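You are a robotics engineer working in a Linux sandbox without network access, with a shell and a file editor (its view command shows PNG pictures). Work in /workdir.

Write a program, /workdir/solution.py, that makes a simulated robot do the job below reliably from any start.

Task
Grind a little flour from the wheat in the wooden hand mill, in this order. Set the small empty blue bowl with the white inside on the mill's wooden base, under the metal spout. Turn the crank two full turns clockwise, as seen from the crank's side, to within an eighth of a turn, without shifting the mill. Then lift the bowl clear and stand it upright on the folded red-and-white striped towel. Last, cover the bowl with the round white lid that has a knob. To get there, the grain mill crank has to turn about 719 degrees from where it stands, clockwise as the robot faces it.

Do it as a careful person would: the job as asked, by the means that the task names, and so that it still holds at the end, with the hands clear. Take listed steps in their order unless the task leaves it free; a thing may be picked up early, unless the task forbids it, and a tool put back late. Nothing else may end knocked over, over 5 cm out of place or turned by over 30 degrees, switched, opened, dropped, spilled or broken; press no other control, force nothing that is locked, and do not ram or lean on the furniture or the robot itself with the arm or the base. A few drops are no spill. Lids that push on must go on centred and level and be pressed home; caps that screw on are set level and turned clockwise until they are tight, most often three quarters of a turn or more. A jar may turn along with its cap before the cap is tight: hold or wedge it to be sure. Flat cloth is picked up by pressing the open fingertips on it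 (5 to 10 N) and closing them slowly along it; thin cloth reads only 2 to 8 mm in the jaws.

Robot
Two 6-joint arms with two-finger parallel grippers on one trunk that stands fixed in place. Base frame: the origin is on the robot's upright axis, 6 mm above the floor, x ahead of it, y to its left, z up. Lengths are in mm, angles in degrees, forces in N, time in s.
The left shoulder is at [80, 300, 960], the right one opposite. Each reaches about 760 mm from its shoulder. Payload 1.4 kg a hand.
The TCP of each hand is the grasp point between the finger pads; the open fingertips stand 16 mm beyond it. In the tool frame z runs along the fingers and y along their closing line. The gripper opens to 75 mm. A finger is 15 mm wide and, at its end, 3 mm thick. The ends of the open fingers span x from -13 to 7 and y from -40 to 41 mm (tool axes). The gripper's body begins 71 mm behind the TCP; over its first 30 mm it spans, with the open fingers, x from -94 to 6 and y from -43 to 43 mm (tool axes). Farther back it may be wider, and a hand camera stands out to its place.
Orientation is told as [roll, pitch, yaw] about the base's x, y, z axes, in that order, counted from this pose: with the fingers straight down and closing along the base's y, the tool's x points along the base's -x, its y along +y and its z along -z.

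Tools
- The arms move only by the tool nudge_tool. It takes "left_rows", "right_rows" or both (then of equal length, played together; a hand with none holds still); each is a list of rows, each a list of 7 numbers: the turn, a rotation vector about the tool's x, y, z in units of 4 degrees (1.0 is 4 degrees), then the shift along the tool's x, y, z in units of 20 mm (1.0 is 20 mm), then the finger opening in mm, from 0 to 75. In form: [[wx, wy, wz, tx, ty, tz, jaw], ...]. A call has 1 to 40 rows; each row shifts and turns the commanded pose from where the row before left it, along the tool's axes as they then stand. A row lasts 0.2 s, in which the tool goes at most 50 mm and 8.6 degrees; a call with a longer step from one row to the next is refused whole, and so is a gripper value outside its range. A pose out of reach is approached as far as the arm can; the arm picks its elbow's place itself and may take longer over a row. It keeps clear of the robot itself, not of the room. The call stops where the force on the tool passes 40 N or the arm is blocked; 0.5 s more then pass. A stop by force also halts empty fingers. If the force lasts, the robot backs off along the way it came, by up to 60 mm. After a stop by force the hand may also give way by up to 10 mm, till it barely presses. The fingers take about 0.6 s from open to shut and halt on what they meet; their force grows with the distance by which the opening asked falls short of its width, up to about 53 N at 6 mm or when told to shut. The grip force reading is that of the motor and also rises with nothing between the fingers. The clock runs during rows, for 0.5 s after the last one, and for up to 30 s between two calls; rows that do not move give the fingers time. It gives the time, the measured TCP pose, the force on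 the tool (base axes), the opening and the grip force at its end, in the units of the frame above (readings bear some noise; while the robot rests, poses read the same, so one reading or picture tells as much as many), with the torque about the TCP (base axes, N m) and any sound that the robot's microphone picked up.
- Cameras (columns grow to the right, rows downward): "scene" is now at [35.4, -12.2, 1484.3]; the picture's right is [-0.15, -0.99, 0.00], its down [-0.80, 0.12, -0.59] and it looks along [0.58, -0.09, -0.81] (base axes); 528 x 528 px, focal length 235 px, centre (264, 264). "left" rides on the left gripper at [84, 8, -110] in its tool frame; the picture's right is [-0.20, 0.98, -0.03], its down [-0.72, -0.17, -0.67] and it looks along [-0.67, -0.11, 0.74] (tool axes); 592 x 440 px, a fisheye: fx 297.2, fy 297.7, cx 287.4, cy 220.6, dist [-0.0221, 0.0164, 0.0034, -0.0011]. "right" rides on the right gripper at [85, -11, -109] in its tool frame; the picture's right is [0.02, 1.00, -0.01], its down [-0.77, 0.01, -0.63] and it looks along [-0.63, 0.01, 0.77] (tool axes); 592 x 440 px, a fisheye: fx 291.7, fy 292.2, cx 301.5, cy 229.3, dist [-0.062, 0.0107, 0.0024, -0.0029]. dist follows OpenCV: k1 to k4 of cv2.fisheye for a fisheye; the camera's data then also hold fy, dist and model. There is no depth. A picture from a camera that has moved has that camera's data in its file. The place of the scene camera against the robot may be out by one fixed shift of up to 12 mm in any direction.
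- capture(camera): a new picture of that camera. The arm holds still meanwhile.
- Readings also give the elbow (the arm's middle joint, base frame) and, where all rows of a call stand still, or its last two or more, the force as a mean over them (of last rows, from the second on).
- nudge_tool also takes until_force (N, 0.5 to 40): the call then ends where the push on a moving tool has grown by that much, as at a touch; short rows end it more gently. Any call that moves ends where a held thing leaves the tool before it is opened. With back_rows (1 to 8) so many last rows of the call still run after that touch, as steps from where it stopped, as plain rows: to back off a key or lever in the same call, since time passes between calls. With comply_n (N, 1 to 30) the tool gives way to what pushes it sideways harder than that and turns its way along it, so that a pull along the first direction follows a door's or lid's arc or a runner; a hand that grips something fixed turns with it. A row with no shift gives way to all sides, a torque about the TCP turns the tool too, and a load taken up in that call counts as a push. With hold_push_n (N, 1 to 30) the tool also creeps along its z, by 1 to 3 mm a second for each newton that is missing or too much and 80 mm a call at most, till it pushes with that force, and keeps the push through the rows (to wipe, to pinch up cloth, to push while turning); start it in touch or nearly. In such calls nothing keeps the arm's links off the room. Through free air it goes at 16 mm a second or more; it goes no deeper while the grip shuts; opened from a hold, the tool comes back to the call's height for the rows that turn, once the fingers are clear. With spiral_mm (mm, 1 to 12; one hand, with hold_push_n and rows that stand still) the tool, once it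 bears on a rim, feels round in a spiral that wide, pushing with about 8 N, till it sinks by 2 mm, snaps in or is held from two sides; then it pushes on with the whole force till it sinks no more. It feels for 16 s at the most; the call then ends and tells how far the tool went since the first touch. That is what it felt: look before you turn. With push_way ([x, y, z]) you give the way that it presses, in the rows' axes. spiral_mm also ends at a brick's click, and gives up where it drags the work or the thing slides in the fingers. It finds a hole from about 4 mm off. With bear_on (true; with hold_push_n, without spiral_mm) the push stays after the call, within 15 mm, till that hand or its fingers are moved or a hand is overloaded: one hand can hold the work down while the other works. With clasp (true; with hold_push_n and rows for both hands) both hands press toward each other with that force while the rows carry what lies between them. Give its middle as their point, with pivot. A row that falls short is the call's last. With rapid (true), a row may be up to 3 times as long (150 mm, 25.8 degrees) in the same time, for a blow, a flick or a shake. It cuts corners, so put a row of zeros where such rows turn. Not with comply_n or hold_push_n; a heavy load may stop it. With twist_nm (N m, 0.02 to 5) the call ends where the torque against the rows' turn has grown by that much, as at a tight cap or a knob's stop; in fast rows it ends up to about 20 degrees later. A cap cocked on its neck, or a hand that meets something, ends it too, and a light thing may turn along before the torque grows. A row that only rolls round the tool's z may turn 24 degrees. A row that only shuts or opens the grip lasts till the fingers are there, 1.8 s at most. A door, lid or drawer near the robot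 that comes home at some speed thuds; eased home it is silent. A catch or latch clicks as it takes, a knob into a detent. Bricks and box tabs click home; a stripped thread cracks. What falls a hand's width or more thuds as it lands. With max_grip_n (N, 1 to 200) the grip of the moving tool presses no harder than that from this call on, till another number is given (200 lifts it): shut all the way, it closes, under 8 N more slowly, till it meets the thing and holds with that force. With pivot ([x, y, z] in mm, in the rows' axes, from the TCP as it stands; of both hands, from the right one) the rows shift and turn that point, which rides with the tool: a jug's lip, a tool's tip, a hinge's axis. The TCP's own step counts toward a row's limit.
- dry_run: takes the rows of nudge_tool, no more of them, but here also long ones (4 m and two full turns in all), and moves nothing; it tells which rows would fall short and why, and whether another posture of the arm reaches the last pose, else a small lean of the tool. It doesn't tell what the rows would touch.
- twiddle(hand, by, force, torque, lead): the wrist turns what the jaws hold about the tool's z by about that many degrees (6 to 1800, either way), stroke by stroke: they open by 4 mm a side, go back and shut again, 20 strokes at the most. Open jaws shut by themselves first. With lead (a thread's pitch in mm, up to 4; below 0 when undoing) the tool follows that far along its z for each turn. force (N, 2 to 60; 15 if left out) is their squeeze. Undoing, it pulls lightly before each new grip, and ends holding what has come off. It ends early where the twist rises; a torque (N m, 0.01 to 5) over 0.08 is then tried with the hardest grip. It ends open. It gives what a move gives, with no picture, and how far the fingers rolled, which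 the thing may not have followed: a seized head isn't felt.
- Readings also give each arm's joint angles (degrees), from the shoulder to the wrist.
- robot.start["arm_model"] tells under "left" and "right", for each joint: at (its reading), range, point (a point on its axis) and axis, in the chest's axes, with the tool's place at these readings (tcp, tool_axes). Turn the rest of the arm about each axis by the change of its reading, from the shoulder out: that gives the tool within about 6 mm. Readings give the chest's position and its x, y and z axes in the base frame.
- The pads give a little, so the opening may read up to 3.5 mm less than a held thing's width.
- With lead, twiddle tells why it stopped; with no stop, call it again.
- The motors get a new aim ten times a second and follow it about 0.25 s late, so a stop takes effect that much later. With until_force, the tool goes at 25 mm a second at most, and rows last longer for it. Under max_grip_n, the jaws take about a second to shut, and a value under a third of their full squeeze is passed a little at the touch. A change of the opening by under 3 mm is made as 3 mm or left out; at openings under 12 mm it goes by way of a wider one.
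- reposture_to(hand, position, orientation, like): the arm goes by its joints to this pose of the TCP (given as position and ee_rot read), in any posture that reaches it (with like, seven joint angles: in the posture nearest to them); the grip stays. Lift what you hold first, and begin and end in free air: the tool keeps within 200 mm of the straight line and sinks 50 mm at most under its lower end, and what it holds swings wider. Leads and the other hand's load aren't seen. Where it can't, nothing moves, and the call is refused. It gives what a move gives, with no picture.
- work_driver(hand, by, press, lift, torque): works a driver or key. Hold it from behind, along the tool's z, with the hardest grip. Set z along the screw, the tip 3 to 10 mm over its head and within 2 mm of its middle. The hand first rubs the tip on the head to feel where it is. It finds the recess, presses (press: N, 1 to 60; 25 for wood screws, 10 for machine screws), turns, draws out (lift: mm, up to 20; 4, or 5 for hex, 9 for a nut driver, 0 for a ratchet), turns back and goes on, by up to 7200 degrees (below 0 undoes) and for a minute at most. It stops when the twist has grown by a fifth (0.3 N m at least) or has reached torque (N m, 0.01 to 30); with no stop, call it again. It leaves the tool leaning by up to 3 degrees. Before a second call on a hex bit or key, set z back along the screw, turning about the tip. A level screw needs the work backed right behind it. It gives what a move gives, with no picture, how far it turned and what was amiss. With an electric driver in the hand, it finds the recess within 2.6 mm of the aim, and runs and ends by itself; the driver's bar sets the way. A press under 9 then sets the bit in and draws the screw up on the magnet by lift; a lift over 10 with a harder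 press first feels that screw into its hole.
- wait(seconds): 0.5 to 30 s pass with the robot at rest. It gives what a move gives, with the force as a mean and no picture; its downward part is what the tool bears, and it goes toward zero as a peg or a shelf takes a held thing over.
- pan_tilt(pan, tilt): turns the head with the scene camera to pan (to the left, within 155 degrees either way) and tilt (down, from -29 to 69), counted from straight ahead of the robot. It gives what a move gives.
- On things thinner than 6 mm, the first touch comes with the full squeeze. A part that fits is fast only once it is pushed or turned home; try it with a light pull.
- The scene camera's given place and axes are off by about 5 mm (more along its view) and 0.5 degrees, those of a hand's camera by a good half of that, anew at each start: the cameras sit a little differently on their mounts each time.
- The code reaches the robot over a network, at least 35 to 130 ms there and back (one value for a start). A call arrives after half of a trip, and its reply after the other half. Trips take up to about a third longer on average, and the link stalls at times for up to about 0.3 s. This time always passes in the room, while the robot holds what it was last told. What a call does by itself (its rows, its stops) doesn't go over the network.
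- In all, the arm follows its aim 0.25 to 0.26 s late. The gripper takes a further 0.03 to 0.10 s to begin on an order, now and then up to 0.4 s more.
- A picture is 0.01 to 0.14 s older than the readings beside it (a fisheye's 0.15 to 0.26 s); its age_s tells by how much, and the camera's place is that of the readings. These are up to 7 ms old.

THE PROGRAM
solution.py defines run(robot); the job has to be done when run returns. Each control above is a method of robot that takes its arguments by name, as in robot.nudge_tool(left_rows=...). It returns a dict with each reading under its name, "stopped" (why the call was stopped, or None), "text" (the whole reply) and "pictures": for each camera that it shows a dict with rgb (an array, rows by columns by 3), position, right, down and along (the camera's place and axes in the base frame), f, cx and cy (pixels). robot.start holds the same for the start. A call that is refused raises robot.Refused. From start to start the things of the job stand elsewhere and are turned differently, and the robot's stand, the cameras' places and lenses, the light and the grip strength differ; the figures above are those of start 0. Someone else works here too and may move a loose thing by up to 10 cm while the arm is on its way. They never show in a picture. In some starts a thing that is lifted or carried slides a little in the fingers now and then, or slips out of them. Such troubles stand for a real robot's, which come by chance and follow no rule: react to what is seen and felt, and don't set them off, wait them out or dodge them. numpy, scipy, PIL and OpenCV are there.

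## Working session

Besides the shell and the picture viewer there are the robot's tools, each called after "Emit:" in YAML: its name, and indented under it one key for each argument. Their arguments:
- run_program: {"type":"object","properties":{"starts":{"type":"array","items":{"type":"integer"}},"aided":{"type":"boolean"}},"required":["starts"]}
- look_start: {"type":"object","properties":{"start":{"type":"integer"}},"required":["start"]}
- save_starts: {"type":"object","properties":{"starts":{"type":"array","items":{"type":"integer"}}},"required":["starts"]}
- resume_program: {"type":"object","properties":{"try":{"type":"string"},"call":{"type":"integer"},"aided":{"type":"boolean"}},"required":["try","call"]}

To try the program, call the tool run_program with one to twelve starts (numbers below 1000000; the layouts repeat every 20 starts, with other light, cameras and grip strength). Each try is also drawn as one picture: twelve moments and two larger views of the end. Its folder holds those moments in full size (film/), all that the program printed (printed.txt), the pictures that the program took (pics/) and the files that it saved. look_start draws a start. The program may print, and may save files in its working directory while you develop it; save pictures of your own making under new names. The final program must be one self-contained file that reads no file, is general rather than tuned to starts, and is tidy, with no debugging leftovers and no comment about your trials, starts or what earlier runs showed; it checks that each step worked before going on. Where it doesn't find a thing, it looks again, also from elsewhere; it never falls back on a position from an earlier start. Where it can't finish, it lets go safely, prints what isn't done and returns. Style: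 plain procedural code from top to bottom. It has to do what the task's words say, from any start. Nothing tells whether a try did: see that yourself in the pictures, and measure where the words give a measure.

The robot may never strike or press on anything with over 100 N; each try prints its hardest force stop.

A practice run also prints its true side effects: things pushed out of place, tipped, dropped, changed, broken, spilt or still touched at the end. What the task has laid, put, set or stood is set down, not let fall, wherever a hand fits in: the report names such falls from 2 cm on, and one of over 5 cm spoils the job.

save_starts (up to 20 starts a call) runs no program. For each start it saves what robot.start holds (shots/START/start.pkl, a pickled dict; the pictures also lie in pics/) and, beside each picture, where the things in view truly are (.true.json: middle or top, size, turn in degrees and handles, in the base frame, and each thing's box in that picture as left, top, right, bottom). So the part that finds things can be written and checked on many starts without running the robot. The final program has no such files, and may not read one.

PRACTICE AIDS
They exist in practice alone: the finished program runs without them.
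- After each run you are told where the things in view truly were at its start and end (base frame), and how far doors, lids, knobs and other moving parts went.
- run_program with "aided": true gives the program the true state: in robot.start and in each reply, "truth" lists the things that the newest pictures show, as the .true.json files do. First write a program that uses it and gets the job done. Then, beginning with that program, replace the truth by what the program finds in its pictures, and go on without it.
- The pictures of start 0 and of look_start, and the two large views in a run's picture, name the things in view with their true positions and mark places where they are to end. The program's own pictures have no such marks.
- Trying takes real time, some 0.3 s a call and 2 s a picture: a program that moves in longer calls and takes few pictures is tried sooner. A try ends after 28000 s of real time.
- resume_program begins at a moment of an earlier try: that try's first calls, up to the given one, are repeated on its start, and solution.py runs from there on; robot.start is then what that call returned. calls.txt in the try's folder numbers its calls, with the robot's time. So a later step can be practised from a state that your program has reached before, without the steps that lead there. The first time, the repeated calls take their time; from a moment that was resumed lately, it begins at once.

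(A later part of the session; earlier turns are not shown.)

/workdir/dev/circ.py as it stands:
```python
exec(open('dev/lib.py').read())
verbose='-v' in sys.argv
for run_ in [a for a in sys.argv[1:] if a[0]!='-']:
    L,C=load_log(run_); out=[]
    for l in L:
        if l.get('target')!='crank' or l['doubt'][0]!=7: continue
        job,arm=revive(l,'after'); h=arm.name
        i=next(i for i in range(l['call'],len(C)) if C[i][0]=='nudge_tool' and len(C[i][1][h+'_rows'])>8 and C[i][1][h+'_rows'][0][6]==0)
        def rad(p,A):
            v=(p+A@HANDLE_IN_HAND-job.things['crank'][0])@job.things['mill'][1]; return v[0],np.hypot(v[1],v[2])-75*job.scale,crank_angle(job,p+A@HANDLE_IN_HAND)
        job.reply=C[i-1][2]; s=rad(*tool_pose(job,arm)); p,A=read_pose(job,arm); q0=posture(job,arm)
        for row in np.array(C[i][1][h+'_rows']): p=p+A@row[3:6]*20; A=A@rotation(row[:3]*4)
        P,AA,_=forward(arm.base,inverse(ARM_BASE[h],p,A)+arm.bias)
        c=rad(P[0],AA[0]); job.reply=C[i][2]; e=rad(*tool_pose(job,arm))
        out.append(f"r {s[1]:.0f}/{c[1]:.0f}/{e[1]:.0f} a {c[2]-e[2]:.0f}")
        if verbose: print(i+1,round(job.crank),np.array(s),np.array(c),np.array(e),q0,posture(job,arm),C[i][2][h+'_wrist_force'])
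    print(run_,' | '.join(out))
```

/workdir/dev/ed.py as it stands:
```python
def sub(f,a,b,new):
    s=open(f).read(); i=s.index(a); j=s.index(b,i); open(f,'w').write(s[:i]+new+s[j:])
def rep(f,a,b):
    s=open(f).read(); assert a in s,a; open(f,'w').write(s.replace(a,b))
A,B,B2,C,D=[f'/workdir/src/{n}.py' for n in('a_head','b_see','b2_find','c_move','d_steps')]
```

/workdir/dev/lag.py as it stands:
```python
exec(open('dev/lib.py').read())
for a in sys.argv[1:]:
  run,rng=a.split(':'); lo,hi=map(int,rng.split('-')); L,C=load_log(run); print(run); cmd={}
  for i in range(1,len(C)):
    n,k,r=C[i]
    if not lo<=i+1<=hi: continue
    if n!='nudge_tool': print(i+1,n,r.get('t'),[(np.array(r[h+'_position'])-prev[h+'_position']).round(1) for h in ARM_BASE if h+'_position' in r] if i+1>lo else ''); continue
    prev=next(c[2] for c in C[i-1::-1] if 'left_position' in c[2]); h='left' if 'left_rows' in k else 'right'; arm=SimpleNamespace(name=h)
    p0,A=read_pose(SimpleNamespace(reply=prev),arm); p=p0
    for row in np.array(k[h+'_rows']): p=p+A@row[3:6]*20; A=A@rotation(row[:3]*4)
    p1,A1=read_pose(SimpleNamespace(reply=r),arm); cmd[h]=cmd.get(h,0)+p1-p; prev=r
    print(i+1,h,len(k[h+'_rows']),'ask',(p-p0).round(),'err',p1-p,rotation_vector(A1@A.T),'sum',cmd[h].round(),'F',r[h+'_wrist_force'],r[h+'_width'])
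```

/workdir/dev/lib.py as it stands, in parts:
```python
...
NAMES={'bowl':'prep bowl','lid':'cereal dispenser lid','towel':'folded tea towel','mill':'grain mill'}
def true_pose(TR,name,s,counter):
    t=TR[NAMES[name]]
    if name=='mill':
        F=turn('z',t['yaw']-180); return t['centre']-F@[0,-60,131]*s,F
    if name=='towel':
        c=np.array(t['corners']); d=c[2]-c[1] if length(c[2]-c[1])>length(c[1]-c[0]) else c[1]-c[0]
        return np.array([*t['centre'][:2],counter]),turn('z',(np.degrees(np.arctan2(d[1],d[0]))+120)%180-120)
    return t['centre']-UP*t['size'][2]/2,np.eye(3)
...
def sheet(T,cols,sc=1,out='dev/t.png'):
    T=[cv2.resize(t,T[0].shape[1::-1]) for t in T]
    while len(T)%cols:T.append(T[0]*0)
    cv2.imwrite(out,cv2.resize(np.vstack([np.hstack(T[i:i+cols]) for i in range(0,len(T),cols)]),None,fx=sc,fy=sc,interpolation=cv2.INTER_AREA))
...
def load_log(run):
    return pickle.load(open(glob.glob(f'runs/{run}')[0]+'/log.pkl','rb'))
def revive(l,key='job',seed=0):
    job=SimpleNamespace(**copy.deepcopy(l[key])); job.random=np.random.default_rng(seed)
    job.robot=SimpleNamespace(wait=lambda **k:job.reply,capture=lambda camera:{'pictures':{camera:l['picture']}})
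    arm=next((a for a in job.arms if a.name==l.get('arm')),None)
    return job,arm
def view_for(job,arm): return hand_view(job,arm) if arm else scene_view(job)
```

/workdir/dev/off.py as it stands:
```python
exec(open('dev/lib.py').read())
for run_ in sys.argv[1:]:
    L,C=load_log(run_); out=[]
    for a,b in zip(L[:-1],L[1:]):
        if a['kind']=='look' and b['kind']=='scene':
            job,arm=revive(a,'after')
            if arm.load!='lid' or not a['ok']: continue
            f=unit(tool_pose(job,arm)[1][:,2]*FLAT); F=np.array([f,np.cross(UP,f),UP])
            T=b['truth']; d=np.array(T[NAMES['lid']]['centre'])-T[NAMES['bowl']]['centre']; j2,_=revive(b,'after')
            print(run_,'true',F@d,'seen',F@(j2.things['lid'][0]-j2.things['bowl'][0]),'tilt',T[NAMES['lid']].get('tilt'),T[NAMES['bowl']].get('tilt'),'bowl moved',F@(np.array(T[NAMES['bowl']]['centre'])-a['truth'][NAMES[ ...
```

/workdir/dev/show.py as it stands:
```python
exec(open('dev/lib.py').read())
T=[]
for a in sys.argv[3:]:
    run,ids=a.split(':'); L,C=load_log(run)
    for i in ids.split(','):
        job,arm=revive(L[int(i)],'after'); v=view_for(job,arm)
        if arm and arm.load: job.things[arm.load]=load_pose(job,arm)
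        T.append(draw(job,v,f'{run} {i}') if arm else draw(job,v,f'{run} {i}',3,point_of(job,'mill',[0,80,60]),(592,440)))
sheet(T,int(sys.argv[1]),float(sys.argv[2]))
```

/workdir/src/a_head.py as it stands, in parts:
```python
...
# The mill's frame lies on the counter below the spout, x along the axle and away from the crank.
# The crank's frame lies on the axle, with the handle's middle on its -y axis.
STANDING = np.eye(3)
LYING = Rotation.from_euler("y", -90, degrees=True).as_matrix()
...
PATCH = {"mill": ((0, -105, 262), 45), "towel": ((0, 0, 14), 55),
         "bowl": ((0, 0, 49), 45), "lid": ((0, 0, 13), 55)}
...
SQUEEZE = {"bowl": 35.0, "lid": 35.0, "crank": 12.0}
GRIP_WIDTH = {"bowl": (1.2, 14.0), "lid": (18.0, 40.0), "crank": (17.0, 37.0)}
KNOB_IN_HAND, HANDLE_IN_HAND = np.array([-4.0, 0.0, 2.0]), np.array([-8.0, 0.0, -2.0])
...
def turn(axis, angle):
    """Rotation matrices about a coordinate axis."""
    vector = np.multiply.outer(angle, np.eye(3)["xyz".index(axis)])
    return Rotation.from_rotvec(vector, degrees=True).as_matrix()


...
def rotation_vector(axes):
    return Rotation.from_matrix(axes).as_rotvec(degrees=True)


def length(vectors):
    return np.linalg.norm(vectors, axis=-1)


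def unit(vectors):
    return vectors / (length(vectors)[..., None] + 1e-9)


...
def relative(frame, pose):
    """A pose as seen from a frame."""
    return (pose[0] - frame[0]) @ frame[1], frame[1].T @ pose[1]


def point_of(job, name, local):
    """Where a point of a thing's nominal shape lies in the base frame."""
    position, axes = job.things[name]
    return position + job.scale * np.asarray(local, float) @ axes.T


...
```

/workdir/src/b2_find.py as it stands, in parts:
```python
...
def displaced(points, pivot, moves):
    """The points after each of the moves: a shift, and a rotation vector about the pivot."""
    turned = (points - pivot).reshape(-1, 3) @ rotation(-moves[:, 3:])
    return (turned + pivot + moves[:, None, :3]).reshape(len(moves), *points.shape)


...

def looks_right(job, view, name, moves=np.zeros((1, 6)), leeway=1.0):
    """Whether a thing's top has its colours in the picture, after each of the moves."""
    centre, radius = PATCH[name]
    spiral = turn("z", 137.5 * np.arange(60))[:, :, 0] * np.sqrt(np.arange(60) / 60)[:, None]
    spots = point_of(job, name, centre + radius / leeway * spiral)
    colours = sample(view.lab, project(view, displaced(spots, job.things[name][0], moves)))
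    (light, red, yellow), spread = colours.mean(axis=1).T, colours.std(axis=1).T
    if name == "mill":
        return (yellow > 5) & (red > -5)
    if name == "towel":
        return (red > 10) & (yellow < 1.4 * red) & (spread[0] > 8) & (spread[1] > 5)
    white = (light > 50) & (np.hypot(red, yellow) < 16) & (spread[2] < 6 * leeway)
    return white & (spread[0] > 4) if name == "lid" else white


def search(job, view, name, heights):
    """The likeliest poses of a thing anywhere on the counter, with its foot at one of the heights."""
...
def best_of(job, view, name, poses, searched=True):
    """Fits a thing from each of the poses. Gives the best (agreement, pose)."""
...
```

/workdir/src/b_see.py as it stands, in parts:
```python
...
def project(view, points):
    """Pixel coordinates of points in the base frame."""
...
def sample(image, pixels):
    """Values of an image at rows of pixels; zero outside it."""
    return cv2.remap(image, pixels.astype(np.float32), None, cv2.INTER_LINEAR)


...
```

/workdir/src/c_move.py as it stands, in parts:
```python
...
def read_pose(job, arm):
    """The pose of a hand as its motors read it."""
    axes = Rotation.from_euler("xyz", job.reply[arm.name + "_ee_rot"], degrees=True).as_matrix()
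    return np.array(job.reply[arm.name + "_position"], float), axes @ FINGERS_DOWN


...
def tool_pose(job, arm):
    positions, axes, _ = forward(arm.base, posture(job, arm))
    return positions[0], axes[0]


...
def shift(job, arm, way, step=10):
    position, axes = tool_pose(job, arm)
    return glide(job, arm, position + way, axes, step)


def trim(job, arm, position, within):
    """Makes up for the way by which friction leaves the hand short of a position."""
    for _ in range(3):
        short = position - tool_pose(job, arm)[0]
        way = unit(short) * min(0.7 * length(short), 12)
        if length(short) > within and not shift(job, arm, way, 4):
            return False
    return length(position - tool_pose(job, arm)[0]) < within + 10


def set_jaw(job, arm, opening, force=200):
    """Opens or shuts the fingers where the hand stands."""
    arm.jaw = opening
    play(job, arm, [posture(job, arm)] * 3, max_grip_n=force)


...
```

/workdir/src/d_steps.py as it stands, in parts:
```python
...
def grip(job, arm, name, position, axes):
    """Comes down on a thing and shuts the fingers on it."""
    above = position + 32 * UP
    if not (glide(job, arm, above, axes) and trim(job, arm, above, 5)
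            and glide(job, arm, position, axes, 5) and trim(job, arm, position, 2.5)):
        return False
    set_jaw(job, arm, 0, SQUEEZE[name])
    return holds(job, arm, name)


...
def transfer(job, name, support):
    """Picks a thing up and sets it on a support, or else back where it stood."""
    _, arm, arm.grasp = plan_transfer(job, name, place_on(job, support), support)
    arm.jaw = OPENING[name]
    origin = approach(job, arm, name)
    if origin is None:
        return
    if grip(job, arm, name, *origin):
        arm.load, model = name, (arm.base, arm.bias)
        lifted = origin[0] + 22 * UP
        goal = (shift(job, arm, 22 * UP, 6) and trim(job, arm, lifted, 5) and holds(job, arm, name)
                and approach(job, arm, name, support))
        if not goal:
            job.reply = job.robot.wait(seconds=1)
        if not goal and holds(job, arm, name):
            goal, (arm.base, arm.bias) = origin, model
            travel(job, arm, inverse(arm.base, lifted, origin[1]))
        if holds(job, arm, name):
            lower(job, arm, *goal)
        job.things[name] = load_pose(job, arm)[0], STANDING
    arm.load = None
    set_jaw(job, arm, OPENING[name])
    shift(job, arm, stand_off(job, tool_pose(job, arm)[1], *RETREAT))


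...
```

```bash
cd /workdir && ls -la runs/011_start35; for s in 58 52; do cut -c1-215 runs/012_start$s/trace.txt | grep -v '^   stroke True' | sed -E 's/ r \[[^]]*\]//; s/ bias .*//'; done; python dev/circ.py 012_start58 012_start52
```

```text
total 72
drwxr-xr-x  4 agent agent  4096 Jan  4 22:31 .
drwxr-xr-x 39 agent agent  4096 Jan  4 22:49 ..
drwxr-xr-x  2 agent agent  4096 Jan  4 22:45 .link
drwxr-xr-x  2 agent agent  4096 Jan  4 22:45 pics
-rw-r--r--  1 agent agent     0 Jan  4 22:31 printed.txt
-rw-r--r--  1 agent agent 54162 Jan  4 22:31 solution.py
[0@5] scene True s 1.081 crank 0/0.6 0.95 bowl 1.23 [-4.  9.  4.] lid 1.37 [-7. 14.  3.] towel 1.37 [-3.  3.  4.] mill 1.02 [-4.  8.  5.] 37 21.6s
bowl>mill left cost 0.3 tilt 47 side 57 spot [0 0]
 [1@8] look left bowl True all 0.97, bowl 0.87 d [-19.4  16.8  13.8] 1.8s
 [2@11] look left bowl True all 0.94, bowl 0.80 d [-2.  -1.9 -2.9] 1.6s
 approach [  1.  -8. 113.  33.   7. -10.] tip 0 gap 25
 @17 grip True 4.4 [ 0.6 -1.5  2.4] [-0.   0.4  0.3]
 [3@22] look left mill True bowl 0.89, all 0.91, mill 1.01 d [ 1.  -4.4 -3.3] | rel err [-2.2  1.1  3.2] lean 4/4 2.4s
 [4@26] look left mill True bowl 0.79, all 0.92, mill 1.00 d [-2.1 -0.  -2. ] | rel err [-1.6  1.4  2.1] lean 1/1 2.3s
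 approach [-11.  25.  70.  42.  11. -11.] tip 0 gap 20
 @33 lower [ 1. -4. 20.] [ 1. -2. 13.] [ 1. -2.  5.] [ 3. -1.  2.] [ 2. -1.  2.] [ 2. -1.  2.] [ 1. -1.  2.] [-1.  -1.1 -0.2]
[5@37] scene True s 1.081 crank 0/0.6 0.94 bowl 1.12 [-1.  9.  4.] lid 1.37 [-7. 14.  3.] towel 1.38 [-3.  3.  4.] mill 0.98 [-2.  8.  4.] 9 3.2s
crank right 5.8 (70, 30)
 [6@40] look right crank True all 0.77, crank 0.98 d [ 0.2 -1.7 -6.1] crank 0>1/0.6 1.6s
 [7@43] look right crank True all 0.85, crank 1.04 d [0.8 1.1 1.2] crank 1>1/0.6 1.6s
 [8@47] look right crank True all 0.76, crank 0.88 d [ 1.6  1.  -1.5] crank 1>1/0.6 1.6s
 [9@54] look right crank True all 0.51, all 0.52, all 0.52, crank 0.47, crank 0.51, crank 0.53 d [ 8.2 -3.4  1.9] crank 91>91/93.8 4.8s
 [10@62] look right crank True all 0.79, crank 0.70 d [-6.8  3.4 -0.9] crank 173>172/170.8 1.6s
 [11@70] look right crank True all 0.91, crank 0.74 d [ 0.6 -1.5  0.9] crank 268>267/266.9 1.7s
 [12@78] look right crank True all 0.75, crank 0.91 d [-0.2 -0.3 -1.1] crank 357>357/356.9 1.5s
 [13@86] look right crank True all 0.54, all 0.54, all 0.53, crank 0.48, crank 0.50, crank 0.53 d [ 6.2 -2.   1.6] crank 450>450/453.0 4.8s
 [14@93] look right crank True all 0.78, crank 0.69 d [-5.8  4.2 -0.7] crank 533>533/531.2 1.9s
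 [15@102] look right crank True all 0.81, crank 0.68 d [ 1.2 -2.2  0.5] crank 631>627/625.9 1.8s
[16@111] scene True s 1.081 crank 717/717.6 0.96 bowl 1.09 [-1.  9.  4.] lid 1.37 [-7. 14.  3.] towel 1.39 [-3.  3.  4.] mill 0.99 [-2.  8.  4.] 9 2.9s
bowl>towel left cost 0.3 tilt 50 side 57 spot [0. 0.]
 [17@114] look left bowl True all 0.91, bowl 0.93 d [ 4.9 -0.7  2.3] 2.0s
 [18@120] look left bowl True all 0.98, bowl 0.85 d [-0.6 -1.  -3.4] 2.0s
 approach [-12.  23.  72.  39.   7. -10.] tip 0 gap 26
 @126 grip True 6.8 [-0.  -1.1  4.4] [ 0.  -0.2  0. ]
 [19@131] look left towel True bowl 0.77, all 1.02, towel 1.02 d [-1.3  6.2  0.5] | rel err [-11.2  11.7   6.8] lean 6/6 1.8s
 [20@135] look left towel True bowl 0.77, all 1.04, towel 0.99 d [-0.6 -0.8 -0.3] | rel err [-9.7 10.   6.2] lean 2/1 1.8s
 approach [  8.  31.  71.  26.  10. -13.] tip 0 gap 19
 @143 lower [-1. -2. 15.] [ 1.  1. 16.] [ 3. -0. 12.] [ 5. -1.  9.] [ 4. -2.  7.] [ 3. -1.  7.] [3. 0. 6.] [ 3. -0.  6.] [-0.6 -3.8  0.1]
[21@147] scene True s 1.081 crank 717/717.6 0.96 bowl 1.17 [ 5. 15. -1.] lid 1.37 [-7. 14.  3.] towel 1.32 [-5.  3.  4.] mill 1.04 [-2.  8.  4.] 9 3.0s
bowl>towel left cost 0.5 tilt 50 side 57 spot [0. 0.]
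 [22@150] look left bowl True all 0.87, bowl 0.88 d [11.3 -1.8 -2.8] 1.7s
 [23@153] look left bowl True all 0.83, bowl 0.80 d [ 1.3 -1.5 -2.3] 1.8s
 approach [  5.  36.  57.  41.  -1. -18.] tip 0 gap 19
 @158 grip True 3.7 [ 1.3 -1.   3.5] [-0.2  0.2 -0.3]
 [24@165] look left towel True bowl 0.88, all 1.05, towel 0.86 d [-12.2   2.9   5.1] | rel err [-3.5 13.   1.8] lean 2/3 1.8s
 [25@170] look left towel True bowl 0.93, all 0.98, towel 0.95 d [-0.8 -1.  -0.5] | rel err [-7.8 10.9  6.1] lean 1/1 1.7s
 approach [  7.  36.  57.  40.   9. -12.] tip 0 gap 23
 @179 lower [-1. -0. 20.] [ 0.  0. 18.] [ 0.  0. 12.] [ 4. -0.  8.] [ 3. -1.  8.] [ 3. -1.  7.] [ 3. -1.  6.] [2. 0. 6.] [ 1. -0.  6.] [-0.3 -3.8 -0.1]
[26@183] scene True s 1.081 crank 717/717.6 0.96 bowl 1.2 [ 3. 15. -1.] lid 1.37 [-7. 14.  3.] towel 1.34 [-5.  3.  4.] mill 1.04 [-2.  8.  4.] 9 3.1s
lid>bowl left cost 5.0 tilt 55 side 0 spot [0 0]
 [27@187] look left lid True all 1.08, lid 1.20 d [3.6 1.8 4.6] 2.1s
 [28@191] look left lid True all 1.03, lid 1.10 d [-1.2  0.9 -1.8] 1.9s
 approach [ 28.   6. 105.  18.   1.   2.] tip 0 gap 10
 @195 grip True 32.6 [ 1.1  0.7 -3.5] [-0.  0. -0.]
 [29@200] look left bowl True lid 0.95, all 0.89, bowl 1.00 d [ 8.6 -0.9 -6.9] | rel err [-1.1 -1.4  1.4] lean 4/3 2.0s
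 [30@204] look left bowl True lid 0.91, all 0.56, all 0.55, all 0.55, bowl 0.56, bowl 0.56, bowl 0.56 d [ 4.  -1.5 -2.5] | rel err [-0.1 -1.   1.6] lean 3/2 3.7s
 approach [-2. 33. 55. 38. -0.  0.] tip 3 gap 17
 @209 lower [3. 0. 8.] [2. 1. 2.] [ 1.  1. -1.] [ 1.  1. -2.] [-0.  1. -1.] [0.1 1.  0.3]
[31@213] scene True s 1.081 crank 717/717.6 0.96 bowl None [ 2. 15.  1.] lid 1.26 [ 3. 15.  0.] towel None [-5.  3.  4.] mill 1.04 [-2.  8.  4.] 5 2.1s
lid>bowl left cost 1.6 tilt 61 side 0 spot [0 0]
 [32@217] look left lid True all 0.86, lid 0.99 d [-7.3  4.3  3.5] 1.6s
 [33@220] look left lid True all 0.83, lid 0.90 d [ 1.2 -3.2 -1. ] 1.9s
 approach [-3. 30. 63. 31. -3.  0.] tip 0 gap 22
 @226 grip True 32.6 [-2.3  0.6  0.4] [-0.1  0.6 -0.3]
 [34@231] look left bowl True lid 1.08, all 0.83, bowl 0.97 d [-3.5  0.   0.4] | rel err [-0.9  1.5  1.4] lean 2/2 1.8s
 [35@237] look left bowl True lid 1.10, all 0.60, bowl 0.59, bowl 0.59, bowl 0.59 d [ 2.5 -2.6 -1.3] | rel err [0.8 0.3 0.7] lean 1/1 2.3s
 approach [-2. 31. 60. 33. -1. -2.] tip 0 gap 20
 @242 lower [4. 1. 5.] [2. 0. 2.] [ 2. -0.  0.] [ 1.  0. -0.] [1. 0. 0.] [0.1 0.3 0.6]
[36@246] scene True s 1.081 crank 717/717.6 0.97 bowl None [ 0. 15.  2.] lid 1.23 [ 2. 14.  1.] towel None [-5.  3.  4.] mill 1.04 [-2.  8.  4.] 5 1.7s
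The flour is ground, and the bowl stands covered on the towel.
[0@5] scene True s 1.030 crank -0/0.6 0.76 bowl 1.21 [ 7. -2.  1.] lid 1.53 [11.  3.  2.] towel 1.33 [12. -8.  1.] mill 0.89 [ 8. -5.  5.] 37 21.9s
bowl>mill right cost 1.3 tilt 59 side 55 spot [0 0]
 [1@8] look right bowl True all 0.94, bowl 0.99 d [ 2.2 -1.2  7.1] 1.5s
 [2@12] look right bowl True all 0.74, bowl 0.80 d [-1.4  1.3  0.1] 1.5s
 approach [ 44.  31.  85.   7.   1. -12.] tip 0 gap 15
 @16 grip True 9.0 [ 1.5 -0.4  0.9] [ 0.  -0.6 -0.1]
 [3@22] look right mill True bowl 0.64, all 0.86, mill 0.81 d [3.5 1.7 2.4] | rel err [ 2.2 -0.5 -0.9] lean 4/4 2.1s
 [4@27] look right mill True bowl 0.68, all 0.83, mill 0.83 d [-0.1 -0.3 -1.3] | rel err [-0.6  0.3  0.3] lean 2/1 2.2s
 approach [ 28.  43.  59.  20.   4. -16.] tip 0 gap 15
 @36 lower [-1.  0. 26.] [-1.  0. 21.] [ 0.  0. 16.] [ 0.  0. 12.] [0. 0. 7.] [ 0. -0.  1.] [2. 1. 1.] [2. 1. 1.] [1. 0. 1.] [ 0.8 -1.2 -0. ]
[5@40] scene True s 1.030 crank 0/0.7 0.75 bowl 1.23 [13. -3.  1.] lid 1.53 [11.  3.  2.] towel 1.37 [10. -7.  1.] mill 0.9 [11. -6.  1.] 9 2.7s
crank left 4.2 (75, 0)
 [6@43] look left crank True all 0.77, crank 0.70 d [ 17.4  -0.4 -17.8] crank 0>1/0.7 1.7s
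 [7@46] look left crank True all 0.81, crank 0.88 d [-0.9 -3.8  1.2] crank 1>1/0.7 1.6s
 [8@50] look left crank True all 0.73, crank 0.64 d [ 1.9 -2.5  1. ] crank 1>1/0.7 1.5s
 [9@59] look left crank True all 0.53, all 0.50, all 0.50, crank 0.59, crank 0.60, crank 0.59 d [-1.4  1.2 -3.1] crank 85>85/84.7 4.8s
 [10@68] look left crank True all 0.65, crank 0.74 d [ 3.2 -2.2  3. ] crank 175>177/176.6 1.6s
 [11@77] look left crank True all 0.69, crank 0.66 d [-1.6 -2.4 -0.2] crank 268>265/263.1 1.7s
 [12@84] look left crank True all 0.72, crank 0.75 d [-0.5  3.1 -2.3] crank 348>347/347.0 1.5s
 [13@93] look left crank True all 0.54, all 0.46, all 0.42, crank 0.55, crank 0.56, crank 0.56 d [-2.1 -3.9  2. ] crank 434>437/439.0 4.9s
 [14@102] look left crank True all 0.75, crank 0.66 d [4.2 3.3 2.2] crank 524>524/524.0 1.6s
 [15@110] look left crank True all 0.66, crank 0.70 d [-1.8 -1.3 -2. ] crank 623>616/615.4 1.9s
[16@119] scene True s 1.030 crank 709/709.0 0.71 bowl 1.2 [12. -4.  1.] lid 1.53 [11.  3.  2.] towel 1.37 [10. -7.  1.] mill 0.89 [12. -7.  1.] 9 3.0s
bowl>towel left cost 3.1 tilt 62 side 55 spot [-14.   -0.1]
 [17@122] look left bowl True all 0.80, bowl 0.89 d [1.7 4.8 3.4] 1.7s
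 [18@125] look left bowl True all 0.69, bowl 0.74 d [-1.7 -2.7 -0.9] 1.8s
 approach [-29.  50.  47.  19. -13. -28.] tip 0 gap 25
 @131 grip True 6.7 [-0.3  1.6 12. ] [ 0.3  0.3 -0.1]
 [19@139] look left towel True bowl 0.73, all 0.88, towel 0.91 d [-3.1  2.   1.2] | rel err [-8.2  8.9  6.4] lean 3/3 1.6s
 [20@145] look left towel True bowl 0.76, all 1.13, towel 1.18 d [1.3 1.1 1.4] | rel err [-7.3 10.   6.1] lean 1/2 1.6s
 approach [ -8.  41.  67.   7.   5. -20.] tip 0 gap 22
 @153 lower [-1.  1. 17.] [-0.  0. 16.] [ 1. -0. 13.] [ 3. -0. 11.] [ 5. -1.  8.] [ 4. -1.  6.] [ 3. -1.  6.] [ 2. -1.  6.] [-1.1 -3.1 -0.1]
[21@157] scene True s 1.030 crank 710/709.2 0.71 bowl 1.26 [17.  1. -2.] lid 1.53 [11.  3.  2.] towel 1.32 [ 7. -7.  1.] mill 0.95 [11. -6.  1.] 9 2.9s
bowl>towel left cost 0.9 tilt 56 side 55 spot [-12.9  -5.5]
 [22@161] look left bowl True all 0.88, bowl 0.98 d [15.2  2.5 -3.3] 1.8s
 [23@164] look left bowl True all 0.71, bowl 0.77 d [-1.4 -0.3  0.3] 1.7s
 approach [-10.  45.  57.  19.  -3. -24.] tip 0 gap 20
 @169 grip True 5.4 [ 1.9 -0.8  2.8] [-0.5  0.9 -0. ]
 [24@176] look left towel True bowl 0.67, all 0.86, towel 0.91 d [-13.9  -1.9   0.1] | rel err [-6.   6.6  4.3] lean 4/2 1.7s
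 [25@181] look left towel True bowl 0.73, all 0.87, towel 0.94 d [2.3 0.2 1.3] | rel err [-4.8  9.   4.8] lean 1/3 1.6s
 approach [ -7.  47.  54.  19.  12. -18.] tip 0 gap 20
 @188 lower [ 0.  2. 20.] [ 0.  0. 17.] [ 1.  0. 13.] [3. 0. 6.] [ 4. -1.  5.] [ 3. -1.  4.] [ 2. -1.  4.] [-0.8 -2.  -0.3]
[26@192] scene True s 1.030 crank 710/709.2 0.7 bowl 1.24 [18. -0. -2.] lid 1.53 [11.  3.  2.] towel 1.28 [ 6. -8.  1.] mill 0.94 [12. -7.  1.] 9 2.9s
lid>bowl left cost 7.4 tilt 55 side 0 spot [0 0]
 [27@196] look left lid True all 0.89, lid 1.26 d [ 4.6  8.  -3.5] 2.0s
 [28@199] look left lid True all 0.88, lid 1.08 d [ 1.5 -1.3  0.2] 2.0s
 approach [  1.  13. 107.   2.  -2.  -6.] tip 0 gap 13
 @205 grip True 31.4 [ 0.9  0.5 -3.5] [ 0.1 -0.4  0.4]
 [29@211] look left bowl True lid 0.94, all 0.67, bowl 0.84 d [ 3.5 -2.6 -1.6] | rel err [ 0.6  1.8 -0.2] lean 10/9 1.8s
 [30@214] look left bowl True lid 0.90, all 0.63, bowl 0.68 d [-2.7 -5.9 -1.6] | rel err [ 0.3 -0.1  1.1] lean 6/6 1.4s
 approach [-16.  47.  45.  24.  -1.  -4.] tip 6 gap 18
 @219 lower [-1. -3.  7.] [-0. -2.  1.] [ 1. -1. -0.] [ 0. -0. -2.] [-1.  0.  1.] [ 0.4  0.5 -0.3]
[31@223] scene True s 1.030 crank 710/709.2 0.71 bowl None [17. -2. -1.] lid 1.43 [20.  0. -2.] towel None [ 6. -8.  1.] mill 0.94 [12. -6.  1.] 5 2.2s
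The flour is ground, and the bowl stands covered on the towel.
012_start58 r 0/-0/-1 a -1 | r -0/-1/-3 a 8 | r -3/-3/-0 a 5 | r -0/1/2 a 3 | r 1/1/-1 a -1 | r -1/-1/-5 a 8 | r -2/3/1 a 0 | r -1/-0/2 a 4
012_start52 r 4/5/2 a 3 | r 2/-0/-5 a 5 | r 0/1/2 a 2 | r -2/3/5 a 14 | r 1/-1/-0 a 16 | r -1/-0/-8 a 18 | r -0/2/2 a 7 | r 2/1/8 a 12
```

```bash
cd /workdir && python dev/off.py 012_start58 012_start52; python dev/lag.py 012_start58:204-212 | cut -c1-170; python dev/show.py 2 1 012_start58:20,21 012_start52:20,21 && python -c "
import cv2; cv2.imwrite('dev/t.jpg',cv2.imread('dev/t.png'))"
```

```text
012_start58 true [-9.   0.1 51. ] seen [-7.7  0.5 54. ] tilt 0 0 bowl moved [ 0.  0. -1.]
012_start58 true [-2.  0. 51.] seen [-0.1 -1.  54. ] tilt 1 1 bowl moved [ 0.  0. -1.]
012_start52 true [-0.7 -1.2 49. ] seen [ 1.6  1.9 51.5] tilt 0 0 bowl moved [ 1.   0.3 -1. ]
012_start58
204 capture None 
205 left 3 ask [ -7.   3. -10.] err [  2.8   0.4 -11.5] [0.2 1.3 0.3] sum [  3.   0. -11.] F [7.2, -1.2, 2.8] 32.6
206 left 2 ask [-2. -0. -5.] err [ 1.2  1.  -0.8] [-0.1  0.3  0. ] sum [  4.   1. -12.] F [7.8, -0.5, 2.5] 32.6
207 left 2 ask [-2. -1. -5.] err [0.2 1.1 1.7] [ 0.  -0.3  0.1] sum [  4.   3. -11.] F [7.0, -0.3, 2.9] 32.6
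208 left 2 ask [-1. -1. -5.] err [0.5 0.2 3.6] [-0.  -0.6  0. ] sum [ 5.  3. -7.] F [7.2, -0.4, 3.0] 32.6
209 left 1 ask [ 0. -0.  6.] err [-1.   0.5 -4.5] [-0.1  0.3 -0.1] sum [  4.   3. -12.] F [-8.3, -0.1, -7.2] 32.6
210 left 3 ask [0. 0. 0.] err [ 0.  -0.6  5.8] [ 0.  -0.5  0.1] sum [ 4.  3. -6.] F [-1.0, 0.3, -2.2] 65.6
211 left 7 ask [-29.   0.  62.] err [-0.8 -0.9 13.5] [-0.1 -2.  -0.4] sum [3. 2. 8.] F [-5.8, -0.3, -4.4] 65.6
212 left 20 ask [-367.   59.  -96.] err [ 2.3 -1.6  0.3] [-0.2 -0.2  0.7] sum [5. 0. 8.] F [2.1, -2.1, 2.9] 65.6
```

View /workdir/dev/t.jpg

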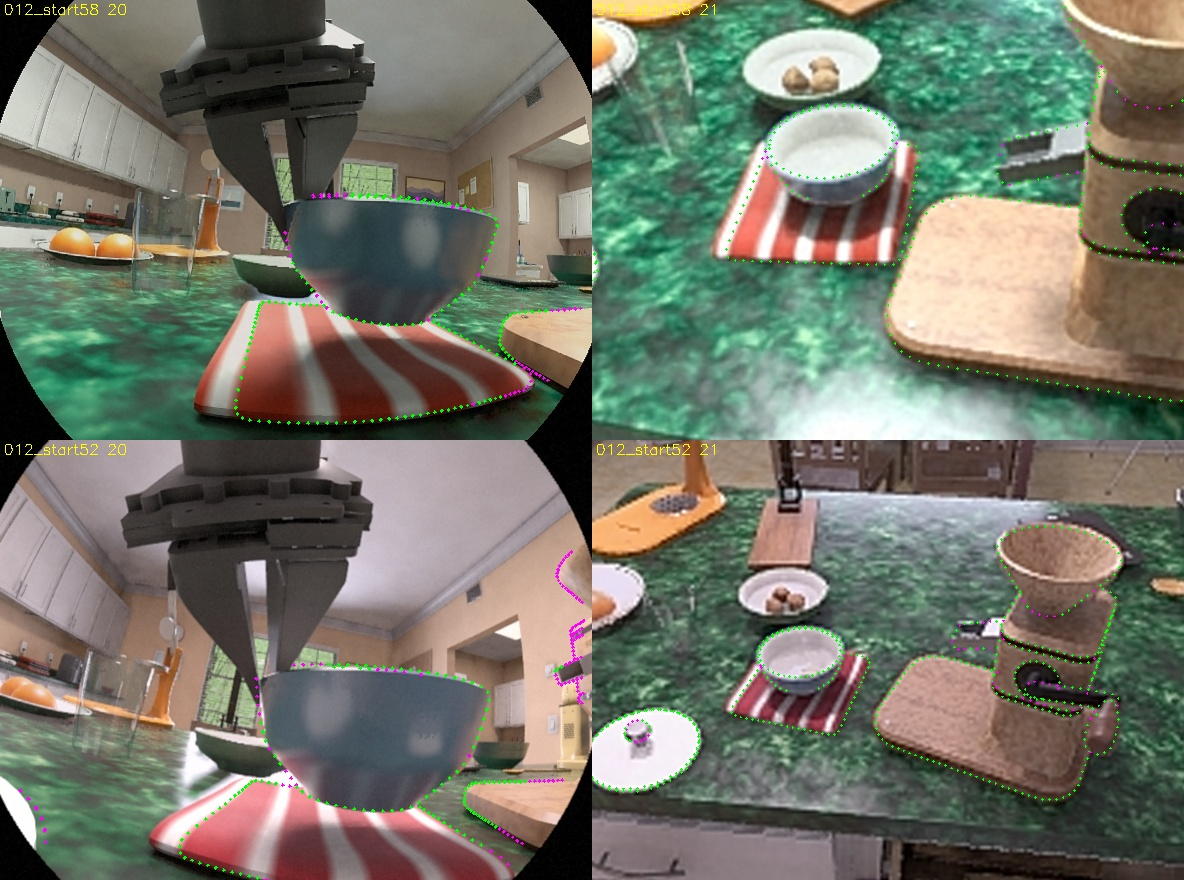

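```bash
cd /workdir && python dev/lag.py 012_start52:120-146 | cut -c1-170; cat > dev/trims.py <<'E'
exec(open('dev/lib.py').read())
import re
for run_ in sys.argv[1:]:
    L,C=load_log(run_)
    for line in open(f'runs/{run_}/trace.txt'):
        m=re.match(r'(bowl|lid)>\w+',line)
        if m: what=m[0]
        m=re.match(r' @(\d+) grip \w+ [\d.]+ \[(.*?)\]',line)
        if not m: continue
        e=int(m[1]); z=float(m[2].split()[2]); b=max(i for i in range(e) if C[i][0]=='capture'); h='left' if 'left_rows' in C[e-1][1] else 'right'; arm=SimpleNamespace(name=h)
        z0=C[e-1][2][h+'_position'][2]-z; prev=C[b-1][2]; o=[]
        for c in C[b+1:e]:
            p0,A=read_pose(SimpleNamespace(reply=prev),arm); ask=(A@np.array(c[1][h+'_rows'])[:,3:6].sum(0)*20)[2]; prev=c[2]
            o.append(f"({ask:+.0f}) {c[2][h+'_position'][2]-z0:.0f}")
        print(run_[-2:],what,' '.join(o))
E
python dev/trims.py 012_start52 012_start58 010_start{22,26,27,29,33,34}
```

```text
012_start52
120 left 35 ask [ 367. -390.   39.] err [-0.9  2.4  4. ] [-1.1  0.4 -0. ] sum [-1.  2.  4.] F [-8.7, 6.0, -5.8] 42.2
121 wait 299.5 [array([-0.3, -0.5,  1.1]), array([0., 0., 0.])]
122 capture None []
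123 left 4 ask [ 43. -17. -52.] err [-2.  -2.1 -0.2] [-0.4 -0.1  0.1] sum [-3.  0.  4.] F [-12.4, 6.7, -5.5] 42.2
124 wait 303.9 [array([0. , 0. , 0.2]), array([0., 0., 0.])]
125 capture None []
126 left 3 ask [ 18.   2. -17.] err [2.3 1.1 1.5] [ 0.2 -0.2  0.3] sum [-1.  1.  5.] F [-12.9, 7.3, -3.8] 42.2
127 left 7 ask [ -2.  -1. -34.] err [ 0.4 -2.7 -9.7] [ 0.4  0.6 -0.1] sum [-0. -1. -4.] F [10.1, -6.1, 2.1] 42.2
128 left 2 ask [-0.  2.  7.] err [ 0.4 -0.7 -6.5] [-0.  0. -0.] sum [  0.  -2. -11.] F [3.0, -2.3, -1.9] 42.2
129 left 2 ask [-0.  1.  7.] err [-2.   0.9 -1.3] [ 0.3  0.6 -0.1] sum [ -2.  -1. -12.] F [-2.1, 1.2, -2.1] 42.2
130 left 1 ask [ 1. -0.  3.] err [-0.1  0.8 11.6] [-0.6 -0.9  0.1] sum [-2. -0. -1.] F [-8.7, 4.5, -3.9] 42.2
131 left 3 ask [0. 0. 0.] err [0.1 0.8 1.7] [ 0.2  0.1 -0.1] sum [-2.  0.  1.] F [-7.4, 4.3, -0.5] 6.7
132 left 4 ask [-0.  0. 22.] err [ -2.8   4.6 -14.5] [1.5 2.2 0.1] sum [ -5.   5. -13.] F [5.1, -3.5, 0.5] 6.7
133 left 2 ask [ 3. -5.  2.] err [1.6 3.3 1.2] [-0.  -0.2  0. ] sum [ -3.   8. -12.] F [-0.6, 2.1, -2.0] 6.7
134 left 1 ask [-0. -4. -0.] err [-0.2 -0.7  1.2] [ 0.1 -0.2 -0.2] sum [ -3.   8. -11.] F [-7.0, 4.7, -2.9] 6.7
135 left 11 ask [-34. 212.  -2.] err [ -1.9  -4.2 -18.1] [-0.4  2.2  0.9] sum [ -5.   3. -29.] F [8.0, -1.8, -0.2] 6.4
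136 left 3 ask [ 1.  3. 12.] err [-0.9  0.5 -7.3] [-0.   0.3 -0.1] sum [ -6.   4. -36.] F [-0.3, 0.1, -5.0] 6.4
137 left 3 ask [ 1.  1. 10.] err [ 0.2 -0.9  2. ] [-0.1 -0.1  0. ] sum [ -6.   3. -34.] F [-2.7, -1.2, -3.9] 6.4
138 wait 325.3 [array([0., 0., 0.]), array([0., 0., 0.])]
139 capture None []
140 left 2 ask [ 39. -11.  -3.] err [-2.7  0.7 10.9] [ 0.3 -1.4 -0.4] sum [ -8.   4. -24.] F [-12.8, 2.3, -6.5] 6.4
141 left 2 ask [ 2. -0. -8.] err [0.6 0.  7.1] [-0.  -0.  -0.2] sum [ -8.   4. -16.] F [-2.3, 0.5, -1.5] 6.4
142 left 2 ask [ 0. -0. -7.] err [ 1.2 -0.2  1.9] [-0.  -0.1 -0.1] sum [ -7.   3. -15.] F [0.8, -0.8, 0.7] 6.4
143 left 1 ask [-1.  0. -3.] err [ 0.4  0.2 -1.5] [ 0.   0.1 -0. ] sum [ -6.   4. -16.] F [1.3, 0.5, 1.2] 6.4
144 wait 332.1 [array([0., 0., 0.]), array([0., 0., 0.])]
145 capture None []
146 left 7 ask [32. -9. -8.] err [-0.7  1.  -2.6] [ 0.1 -0.3 -0.4] sum [ -7.   5. -19.] F [-7.7, 1.2, -4.2] 6.4
52 bowl>mill (-18) 37 (-4) 34 (-34) 0 (+0) 1
52 bowl>towel (-17) 34 (-34) -10 (+7) -9 (+7) -4 (+3) 10 (+0) 12
52 bowl>towel (-21) 29 (-29) -11 (+8) -8 (+5) 1 (+0) 3
52 lid>bowl (-16) 33 (-33) 8 (-6) -3 (+2) -3 (+2) -3 (+0) -4
58 bowl>mill (-17) 34 (-34) -4 (+3) -4 (+3) -4 (+3) -1 (+0) 2
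58 bowl>towel (-14) 38 (-4) 35 (-35) -5 (+3) -4 (+3) -0 (+0) 4
58 bowl>towel (-17) 32 (-32) -10 (+7) -6 (+4) 2 (+0) 4
58 lid>bowl (-17) 31 (-31) 2 (-1) -2 (+0) -4
58 lid>bowl (-18) 31 (-31) -7 (+5) -4 (+3) -4 (+3) -3 (+0) 0
22 bowl>mill (-18) 34 (-2) 36 (-36) 2 (+0) 1
22 bowl>towel (-17) 32 (-32) -9 (+9) -10 (+10) 8 (+0) 7
22 lid>bowl (-16) 33 (-33) 6 (-6) 1 (-1) 0 (+0) 1
26 bowl>mill (-18) 32 (-32) 8 (-8) -3 (+3) -3 (+0) -1
26 bowl>towel (-16) 34 (-34) -14 (+14) 13 (-13) -14
26 bowl>towel (-15) 33 (-33) -13 (+13) 6 (-6) 3 (+0) 2
26 lid>bowl (-17) 32 (-32) 7 (-7) -1 (+0) 0
27 bowl>mill (-24) 25 (+7) 34 (-34) 5 (-5) -0 (+0) -1
27 bowl>towel (-20) 33 (-33) 6 (-6) -1 (+0) -2
27 lid>bowl (-3) 50 (-15) 35 (-35) 4 (-4) -2 (+2) -3 (+0) -2
27 lid>bowl (-14) 32 (-32) -4 (+4) -4 (+4) -0 (+0) 2
29 bowl>mill (-17) 33 (-33) -1 (+0) -3
29 bowl>towel (-18) 28 (-28) -4 (+4) -2 (+2) 2 (+0) 4
29 lid>bowl (-19) 38 (-5) 32 (-32) 2 (+0) 2
29 lid>bowl (-20) 36 (-4) 31 (-31) -0 (+0) -2
33 bowl>mill (-21) 33 (-33) 6 (-6) -1 (+0) 1
33 bowl>towel (-19) 33 (-33) 6 (-6) -7 (+7) -7 (+0) 0
33 lid>bowl (-18) 35 (-35) 5 (-5) 1 (-1) 1 (+0) 2
34 bowl>mill (-11) 33 (-33) 5 (-5) -2 (+2) -4 (+0) -3
34 bowl>towel (-10) 32 (-33) -3 (+3) -7 (+7) -8 (+0) -2
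34 lid>bowl (-16) 26 (+5) 34 (-34) 6 (-6) -2 (+0) -2
34 lid>bowl (-21) 29 (-29) 0 (+0) 1
```

```bash
cd /workdir && cat > /tmp/e.py <<'E'
exec(open('dev/ed.py').read())
sub(C,'def trim','def set_jaw','''def trim(job, arm, position, within, sag=0):
    """Makes up for the way by which friction leaves the hand off a position; it may lie low by sag."""
    for attempt in range(4):
        short = position - tool_pose(job, arm)[0]
        short[2] -= np.clip(short[2], 0, sag)
        if attempt == 3 or length(short) < within:
            return length(short) < within + 8
        if not shift(job, arm, unit(short) * min(0.7 * length(short), 12), 4):
            return False


''')
rep(D,'trim(job, arm, position, 2.5)):','trim(job, arm, position, 2.5, 6)):')
rep(A,'"bowl": (1.2, 14.0)','"bowl": (1.2, 18.0)')
rep(D,'''        arm.load, model = name, (arm.base, arm.bias)
''','''        arm.load, origin, model = name, tool_pose(job, arm), (arm.base, arm.bias)
        arm.grasp = relative((job.things[name][0], origin[1] @ arm.grasp[1].T), origin)
''')
sub(B2,'def looks_right','    if name == "mill":','''def looks_right(job, view, name, moves=np.zeros((1, 6)), leeway=1.0):
    """Whether a thing's top has its colours in the picture, after each of the moves."""
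    centre, radius = PATCH[name]
    spiral = turn("z", 137.5 * np.arange(60))[:, :, 0] * np.sqrt(np.arange(60) / 60)[:, None]
    spots = point_of(job, name, centre + radius / leeway * spiral)
    position, axes = job.things[name]
    colours = sample(view.lab, project(view, displaced(spots, position, moves)))
    (light, red, yellow), spread = colours.mean(axis=1).T, colours.std(axis=1).T
''')
rep(B2,'''        return (red > 10) & (yellow < 1.4 * red) & (spread[0] > 8) & (spread[1] > 5)
''','''        along = sample(view.lab, project(view, displaced(spots + 14 * axes[:, 1], position, moves)))
        striped = np.median(np.abs(along - colours)[..., 0], axis=1) < 0.45 * spread[0]
        return striped & (red > 10) & (yellow < 1.4 * red) & (spread[0] > 8) & (spread[1] > 5)
''')
rep(A,"# The crank's frame lies on the axle, with the handle's middle on its -y axis.\n","# The crank's frame lies on the axle, with the handle's middle on its -y axis. The towel's\n# stripes run along its y.\n")
E
python /tmp/e.py; cat > dev/tow.py <<'E'
exec(open('dev/lib.py').read())
def ratio(job,v,k):
    spiral = turn("z", 137.5 * np.arange(60))[:, :, 0] * np.sqrt(np.arange(60) / 60)[:, None]
    s=point_of(job,'towel',(0,0,14)+55*spiral)[None]; a=sample(v.lab,project(v,s))[0,:,0]; b=sample(v.lab,project(v,s+14*job.things['towel'][1][:,k]))[0,:,0]
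    return np.median(np.abs(a-b))/a.std(), np.mean(np.abs(a-b))/a.std()
for run_ in sys.argv[1:]:
    L,C=load_log(run_); l=L[0]; job,arm=revive(l,'after'); v=view_for(job,arm); old=job.things.pop('towel')
    q,P=best_of(job,v,'towel',search(job,v,'towel',job.counter+np.zeros(1)))
    if P is None: print(run_,'none'); continue
    job.things['towel']=P; T=l['truth']; tp=true_pose(T,'towel',job.scale,job.counter); eb=job.things['bowl'][0]-true_pose(T,'bowl',1,0)[0]
    print(run_,f'{q:.2f}','err',P[0]-tp[0]-eb,'old',old[0]-tp[0]-eb,'yaw',np.array([rotation_vector(x[1])[2] for x in (P,old,tp)]).round(),'along %.2f %.2f'%ratio(job,v,1),'across %.2f %.2f'%ratio(job,v,0))
E
python dev/tow.py $(ls runs | grep -E '^(010|012)_')
```

```text
010_start22 1.02 err [ 1.5  0.2 -7. ] old [ 2.3  7.3 -7. ] yaw [-70.  20.  20.] along 0.09 0.14 across 1.82 1.55
010_start23 1.07 err [ 5.7 -0.9  2.1] old [2.7 4.6 2.1] yaw [-89.  -2.  -3.] along 0.09 0.17 across 1.78 1.60
010_start24 1.01 err [ 3.7  0.9 -2.2] old [ 1.9 -4.7 -2.2] yaw [94.  5.  1.] along 0.09 0.14 across 1.89 1.67
010_start25 1.15 err [-4.8 -0.1 -1.9] old [-3.3 -0.9 -1.9] yaw [88. -1. -2.] along 0.08 0.11 across 2.01 1.56
010_start26 1.06 err [ 5.5 -3.5 -6.1] old [ 4.3 -5.3 -6.1] yaw [ 82. -10. -12.] along 0.10 0.15 across 1.92 1.73
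010_start27 1.00 err [ 9.4  1.  -0.2] old [ 6.3  1.7 -0.2] yaw [-82.   9.   8.] along 0.08 0.12 across 1.80 1.63
010_start28 0.92 err [ 8.6  2.6 -4.6] old [ 6.   4.3 -4.6] yaw [-75.  14.  14.] along 0.05 0.06 across 1.84 1.65
010_start29 0.94 err [-0.6  2.2 -3.2] old [ 2.9  5.  -3.2] yaw [-86.   4.   3.] along 0.04 0.06 across 1.79 1.51
010_start30 1.11 err [-2.2 -4.   5.7] old [-0.9 -7.5  5.7] yaw [90. -0. -0.] along 0.09 0.12 across 1.83 1.69
010_start31 1.09 err [ 5.8 -4.  -3.1] old [ 6.  -1.8 -3.1] yaw [ 52. -40. -41.] along 0.05 0.09 across 1.91 1.67
010_start33 1.09 err [ 2.   2.2 -1.1] old [ 4.   8.4 -1.1] yaw [-100.  -10.  -11.] along 0.07 0.10 across 2.00 1.74
010_start34 0.94 err [-0.1  0.4 -4.6] old [ 2.6  1.5 -4.6] yaw [-82.   9.   8.] along 0.05 0.10 across 1.97 1.66
012_start52 1.06 err [ 6.1 -0.  -1.3] old [ 4.6 -5.7 -1.3] yaw [ 79. -13. -15.] along 0.08 0.17 across 1.85 1.61
012_start58 1.14 err [-4.8  2.3 -4.4] old [ 1.8 -6.  -4.4] yaw [99.  9.  8.] along 0.06 0.08 across 1.97 1.56
```

```bash
cd /workdir && python - <<'E'
exec(open('dev/lib.py').read())
for r in ['012_start58','012_start52','010_start22','010_start25','010_start31']:
    L,C=load_log(r); t=L[0]['truth'][NAMES['towel']]; c=np.array(t['corners']); s=L[0]['after']['scale']
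    print(r,round(s,3),length(c-np.roll(c,1,0))/s,c.mean(0)-t['centre'],{k:v for k,v in t.items() if k not in('corners','name','box','boxes')})
E
```

```text
012_start58 1.081 [161.6 143.8 161.6 143.8] [0. 0. 4.] {'centre': [622.0, 297.0, 988.0], 'top_z': 997.0}
012_start52 1.03 [144.6 161.8 143.7 162.1] [0.5 0.2 3. ] {'centre': [702.0, 131.0, 944.0], 'top_z': 952.0}
010_start22 0.94 [159.4 142.3 160.4 142.6] [0.2 0.5 2.5] {'centre': [660.0, 119.0, 856.0], 'top_z': 863.0}
010_start25 1.053 [145.3 163.4 145.3 163.4] [0.  0.  3.5] {'centre': [615.0, 251.0, 965.0], 'top_z': 974.0}
010_start31 1.055 [161.2 143.8 160.6 143.1] [ 0.5 -0.2  3. ] {'centre': [629.0, -548.0, 966.0], 'top_z': 974.0}
```

```bash
cd /workdir && python - <<'E'
exec(open('dev/lib.py').read())
T=[]
for r in ['012_start58','012_start52','010_start22','010_start25','010_start31','010_start29']:
    L,C=load_log(r); job,_=revive(L[0],'after'); v=view_for(job,None)
    g=np.arange(120,-120,-.75); X,Y=np.meshgrid(g,g,indexing='ij'); P=point_of(job,'towel',np.dstack([X,Y,X*0+10]))
    im=cv2.remap(L[0]['picture']['rgb'][...,::-1].copy(),project(v,P).astype(np.float32),None,cv2.INTER_CUBIC)
    f=lambda x:int((120-x)/.75)
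    cv2.rectangle(im,(f(74),f(80.2)),(f(-74),f(-80.2)),(0,255,0),1)
    for k in range(-100,101,10): cv2.line(im,(f(k),157),(f(k),163),(255,0,0)); cv2.line(im,(157,f(k)),(163,f(k)),(255,0,0))
    T.append(im)
sheet(T,3,1,'dev/t.jpg')
E
```

```text
(no output)
```

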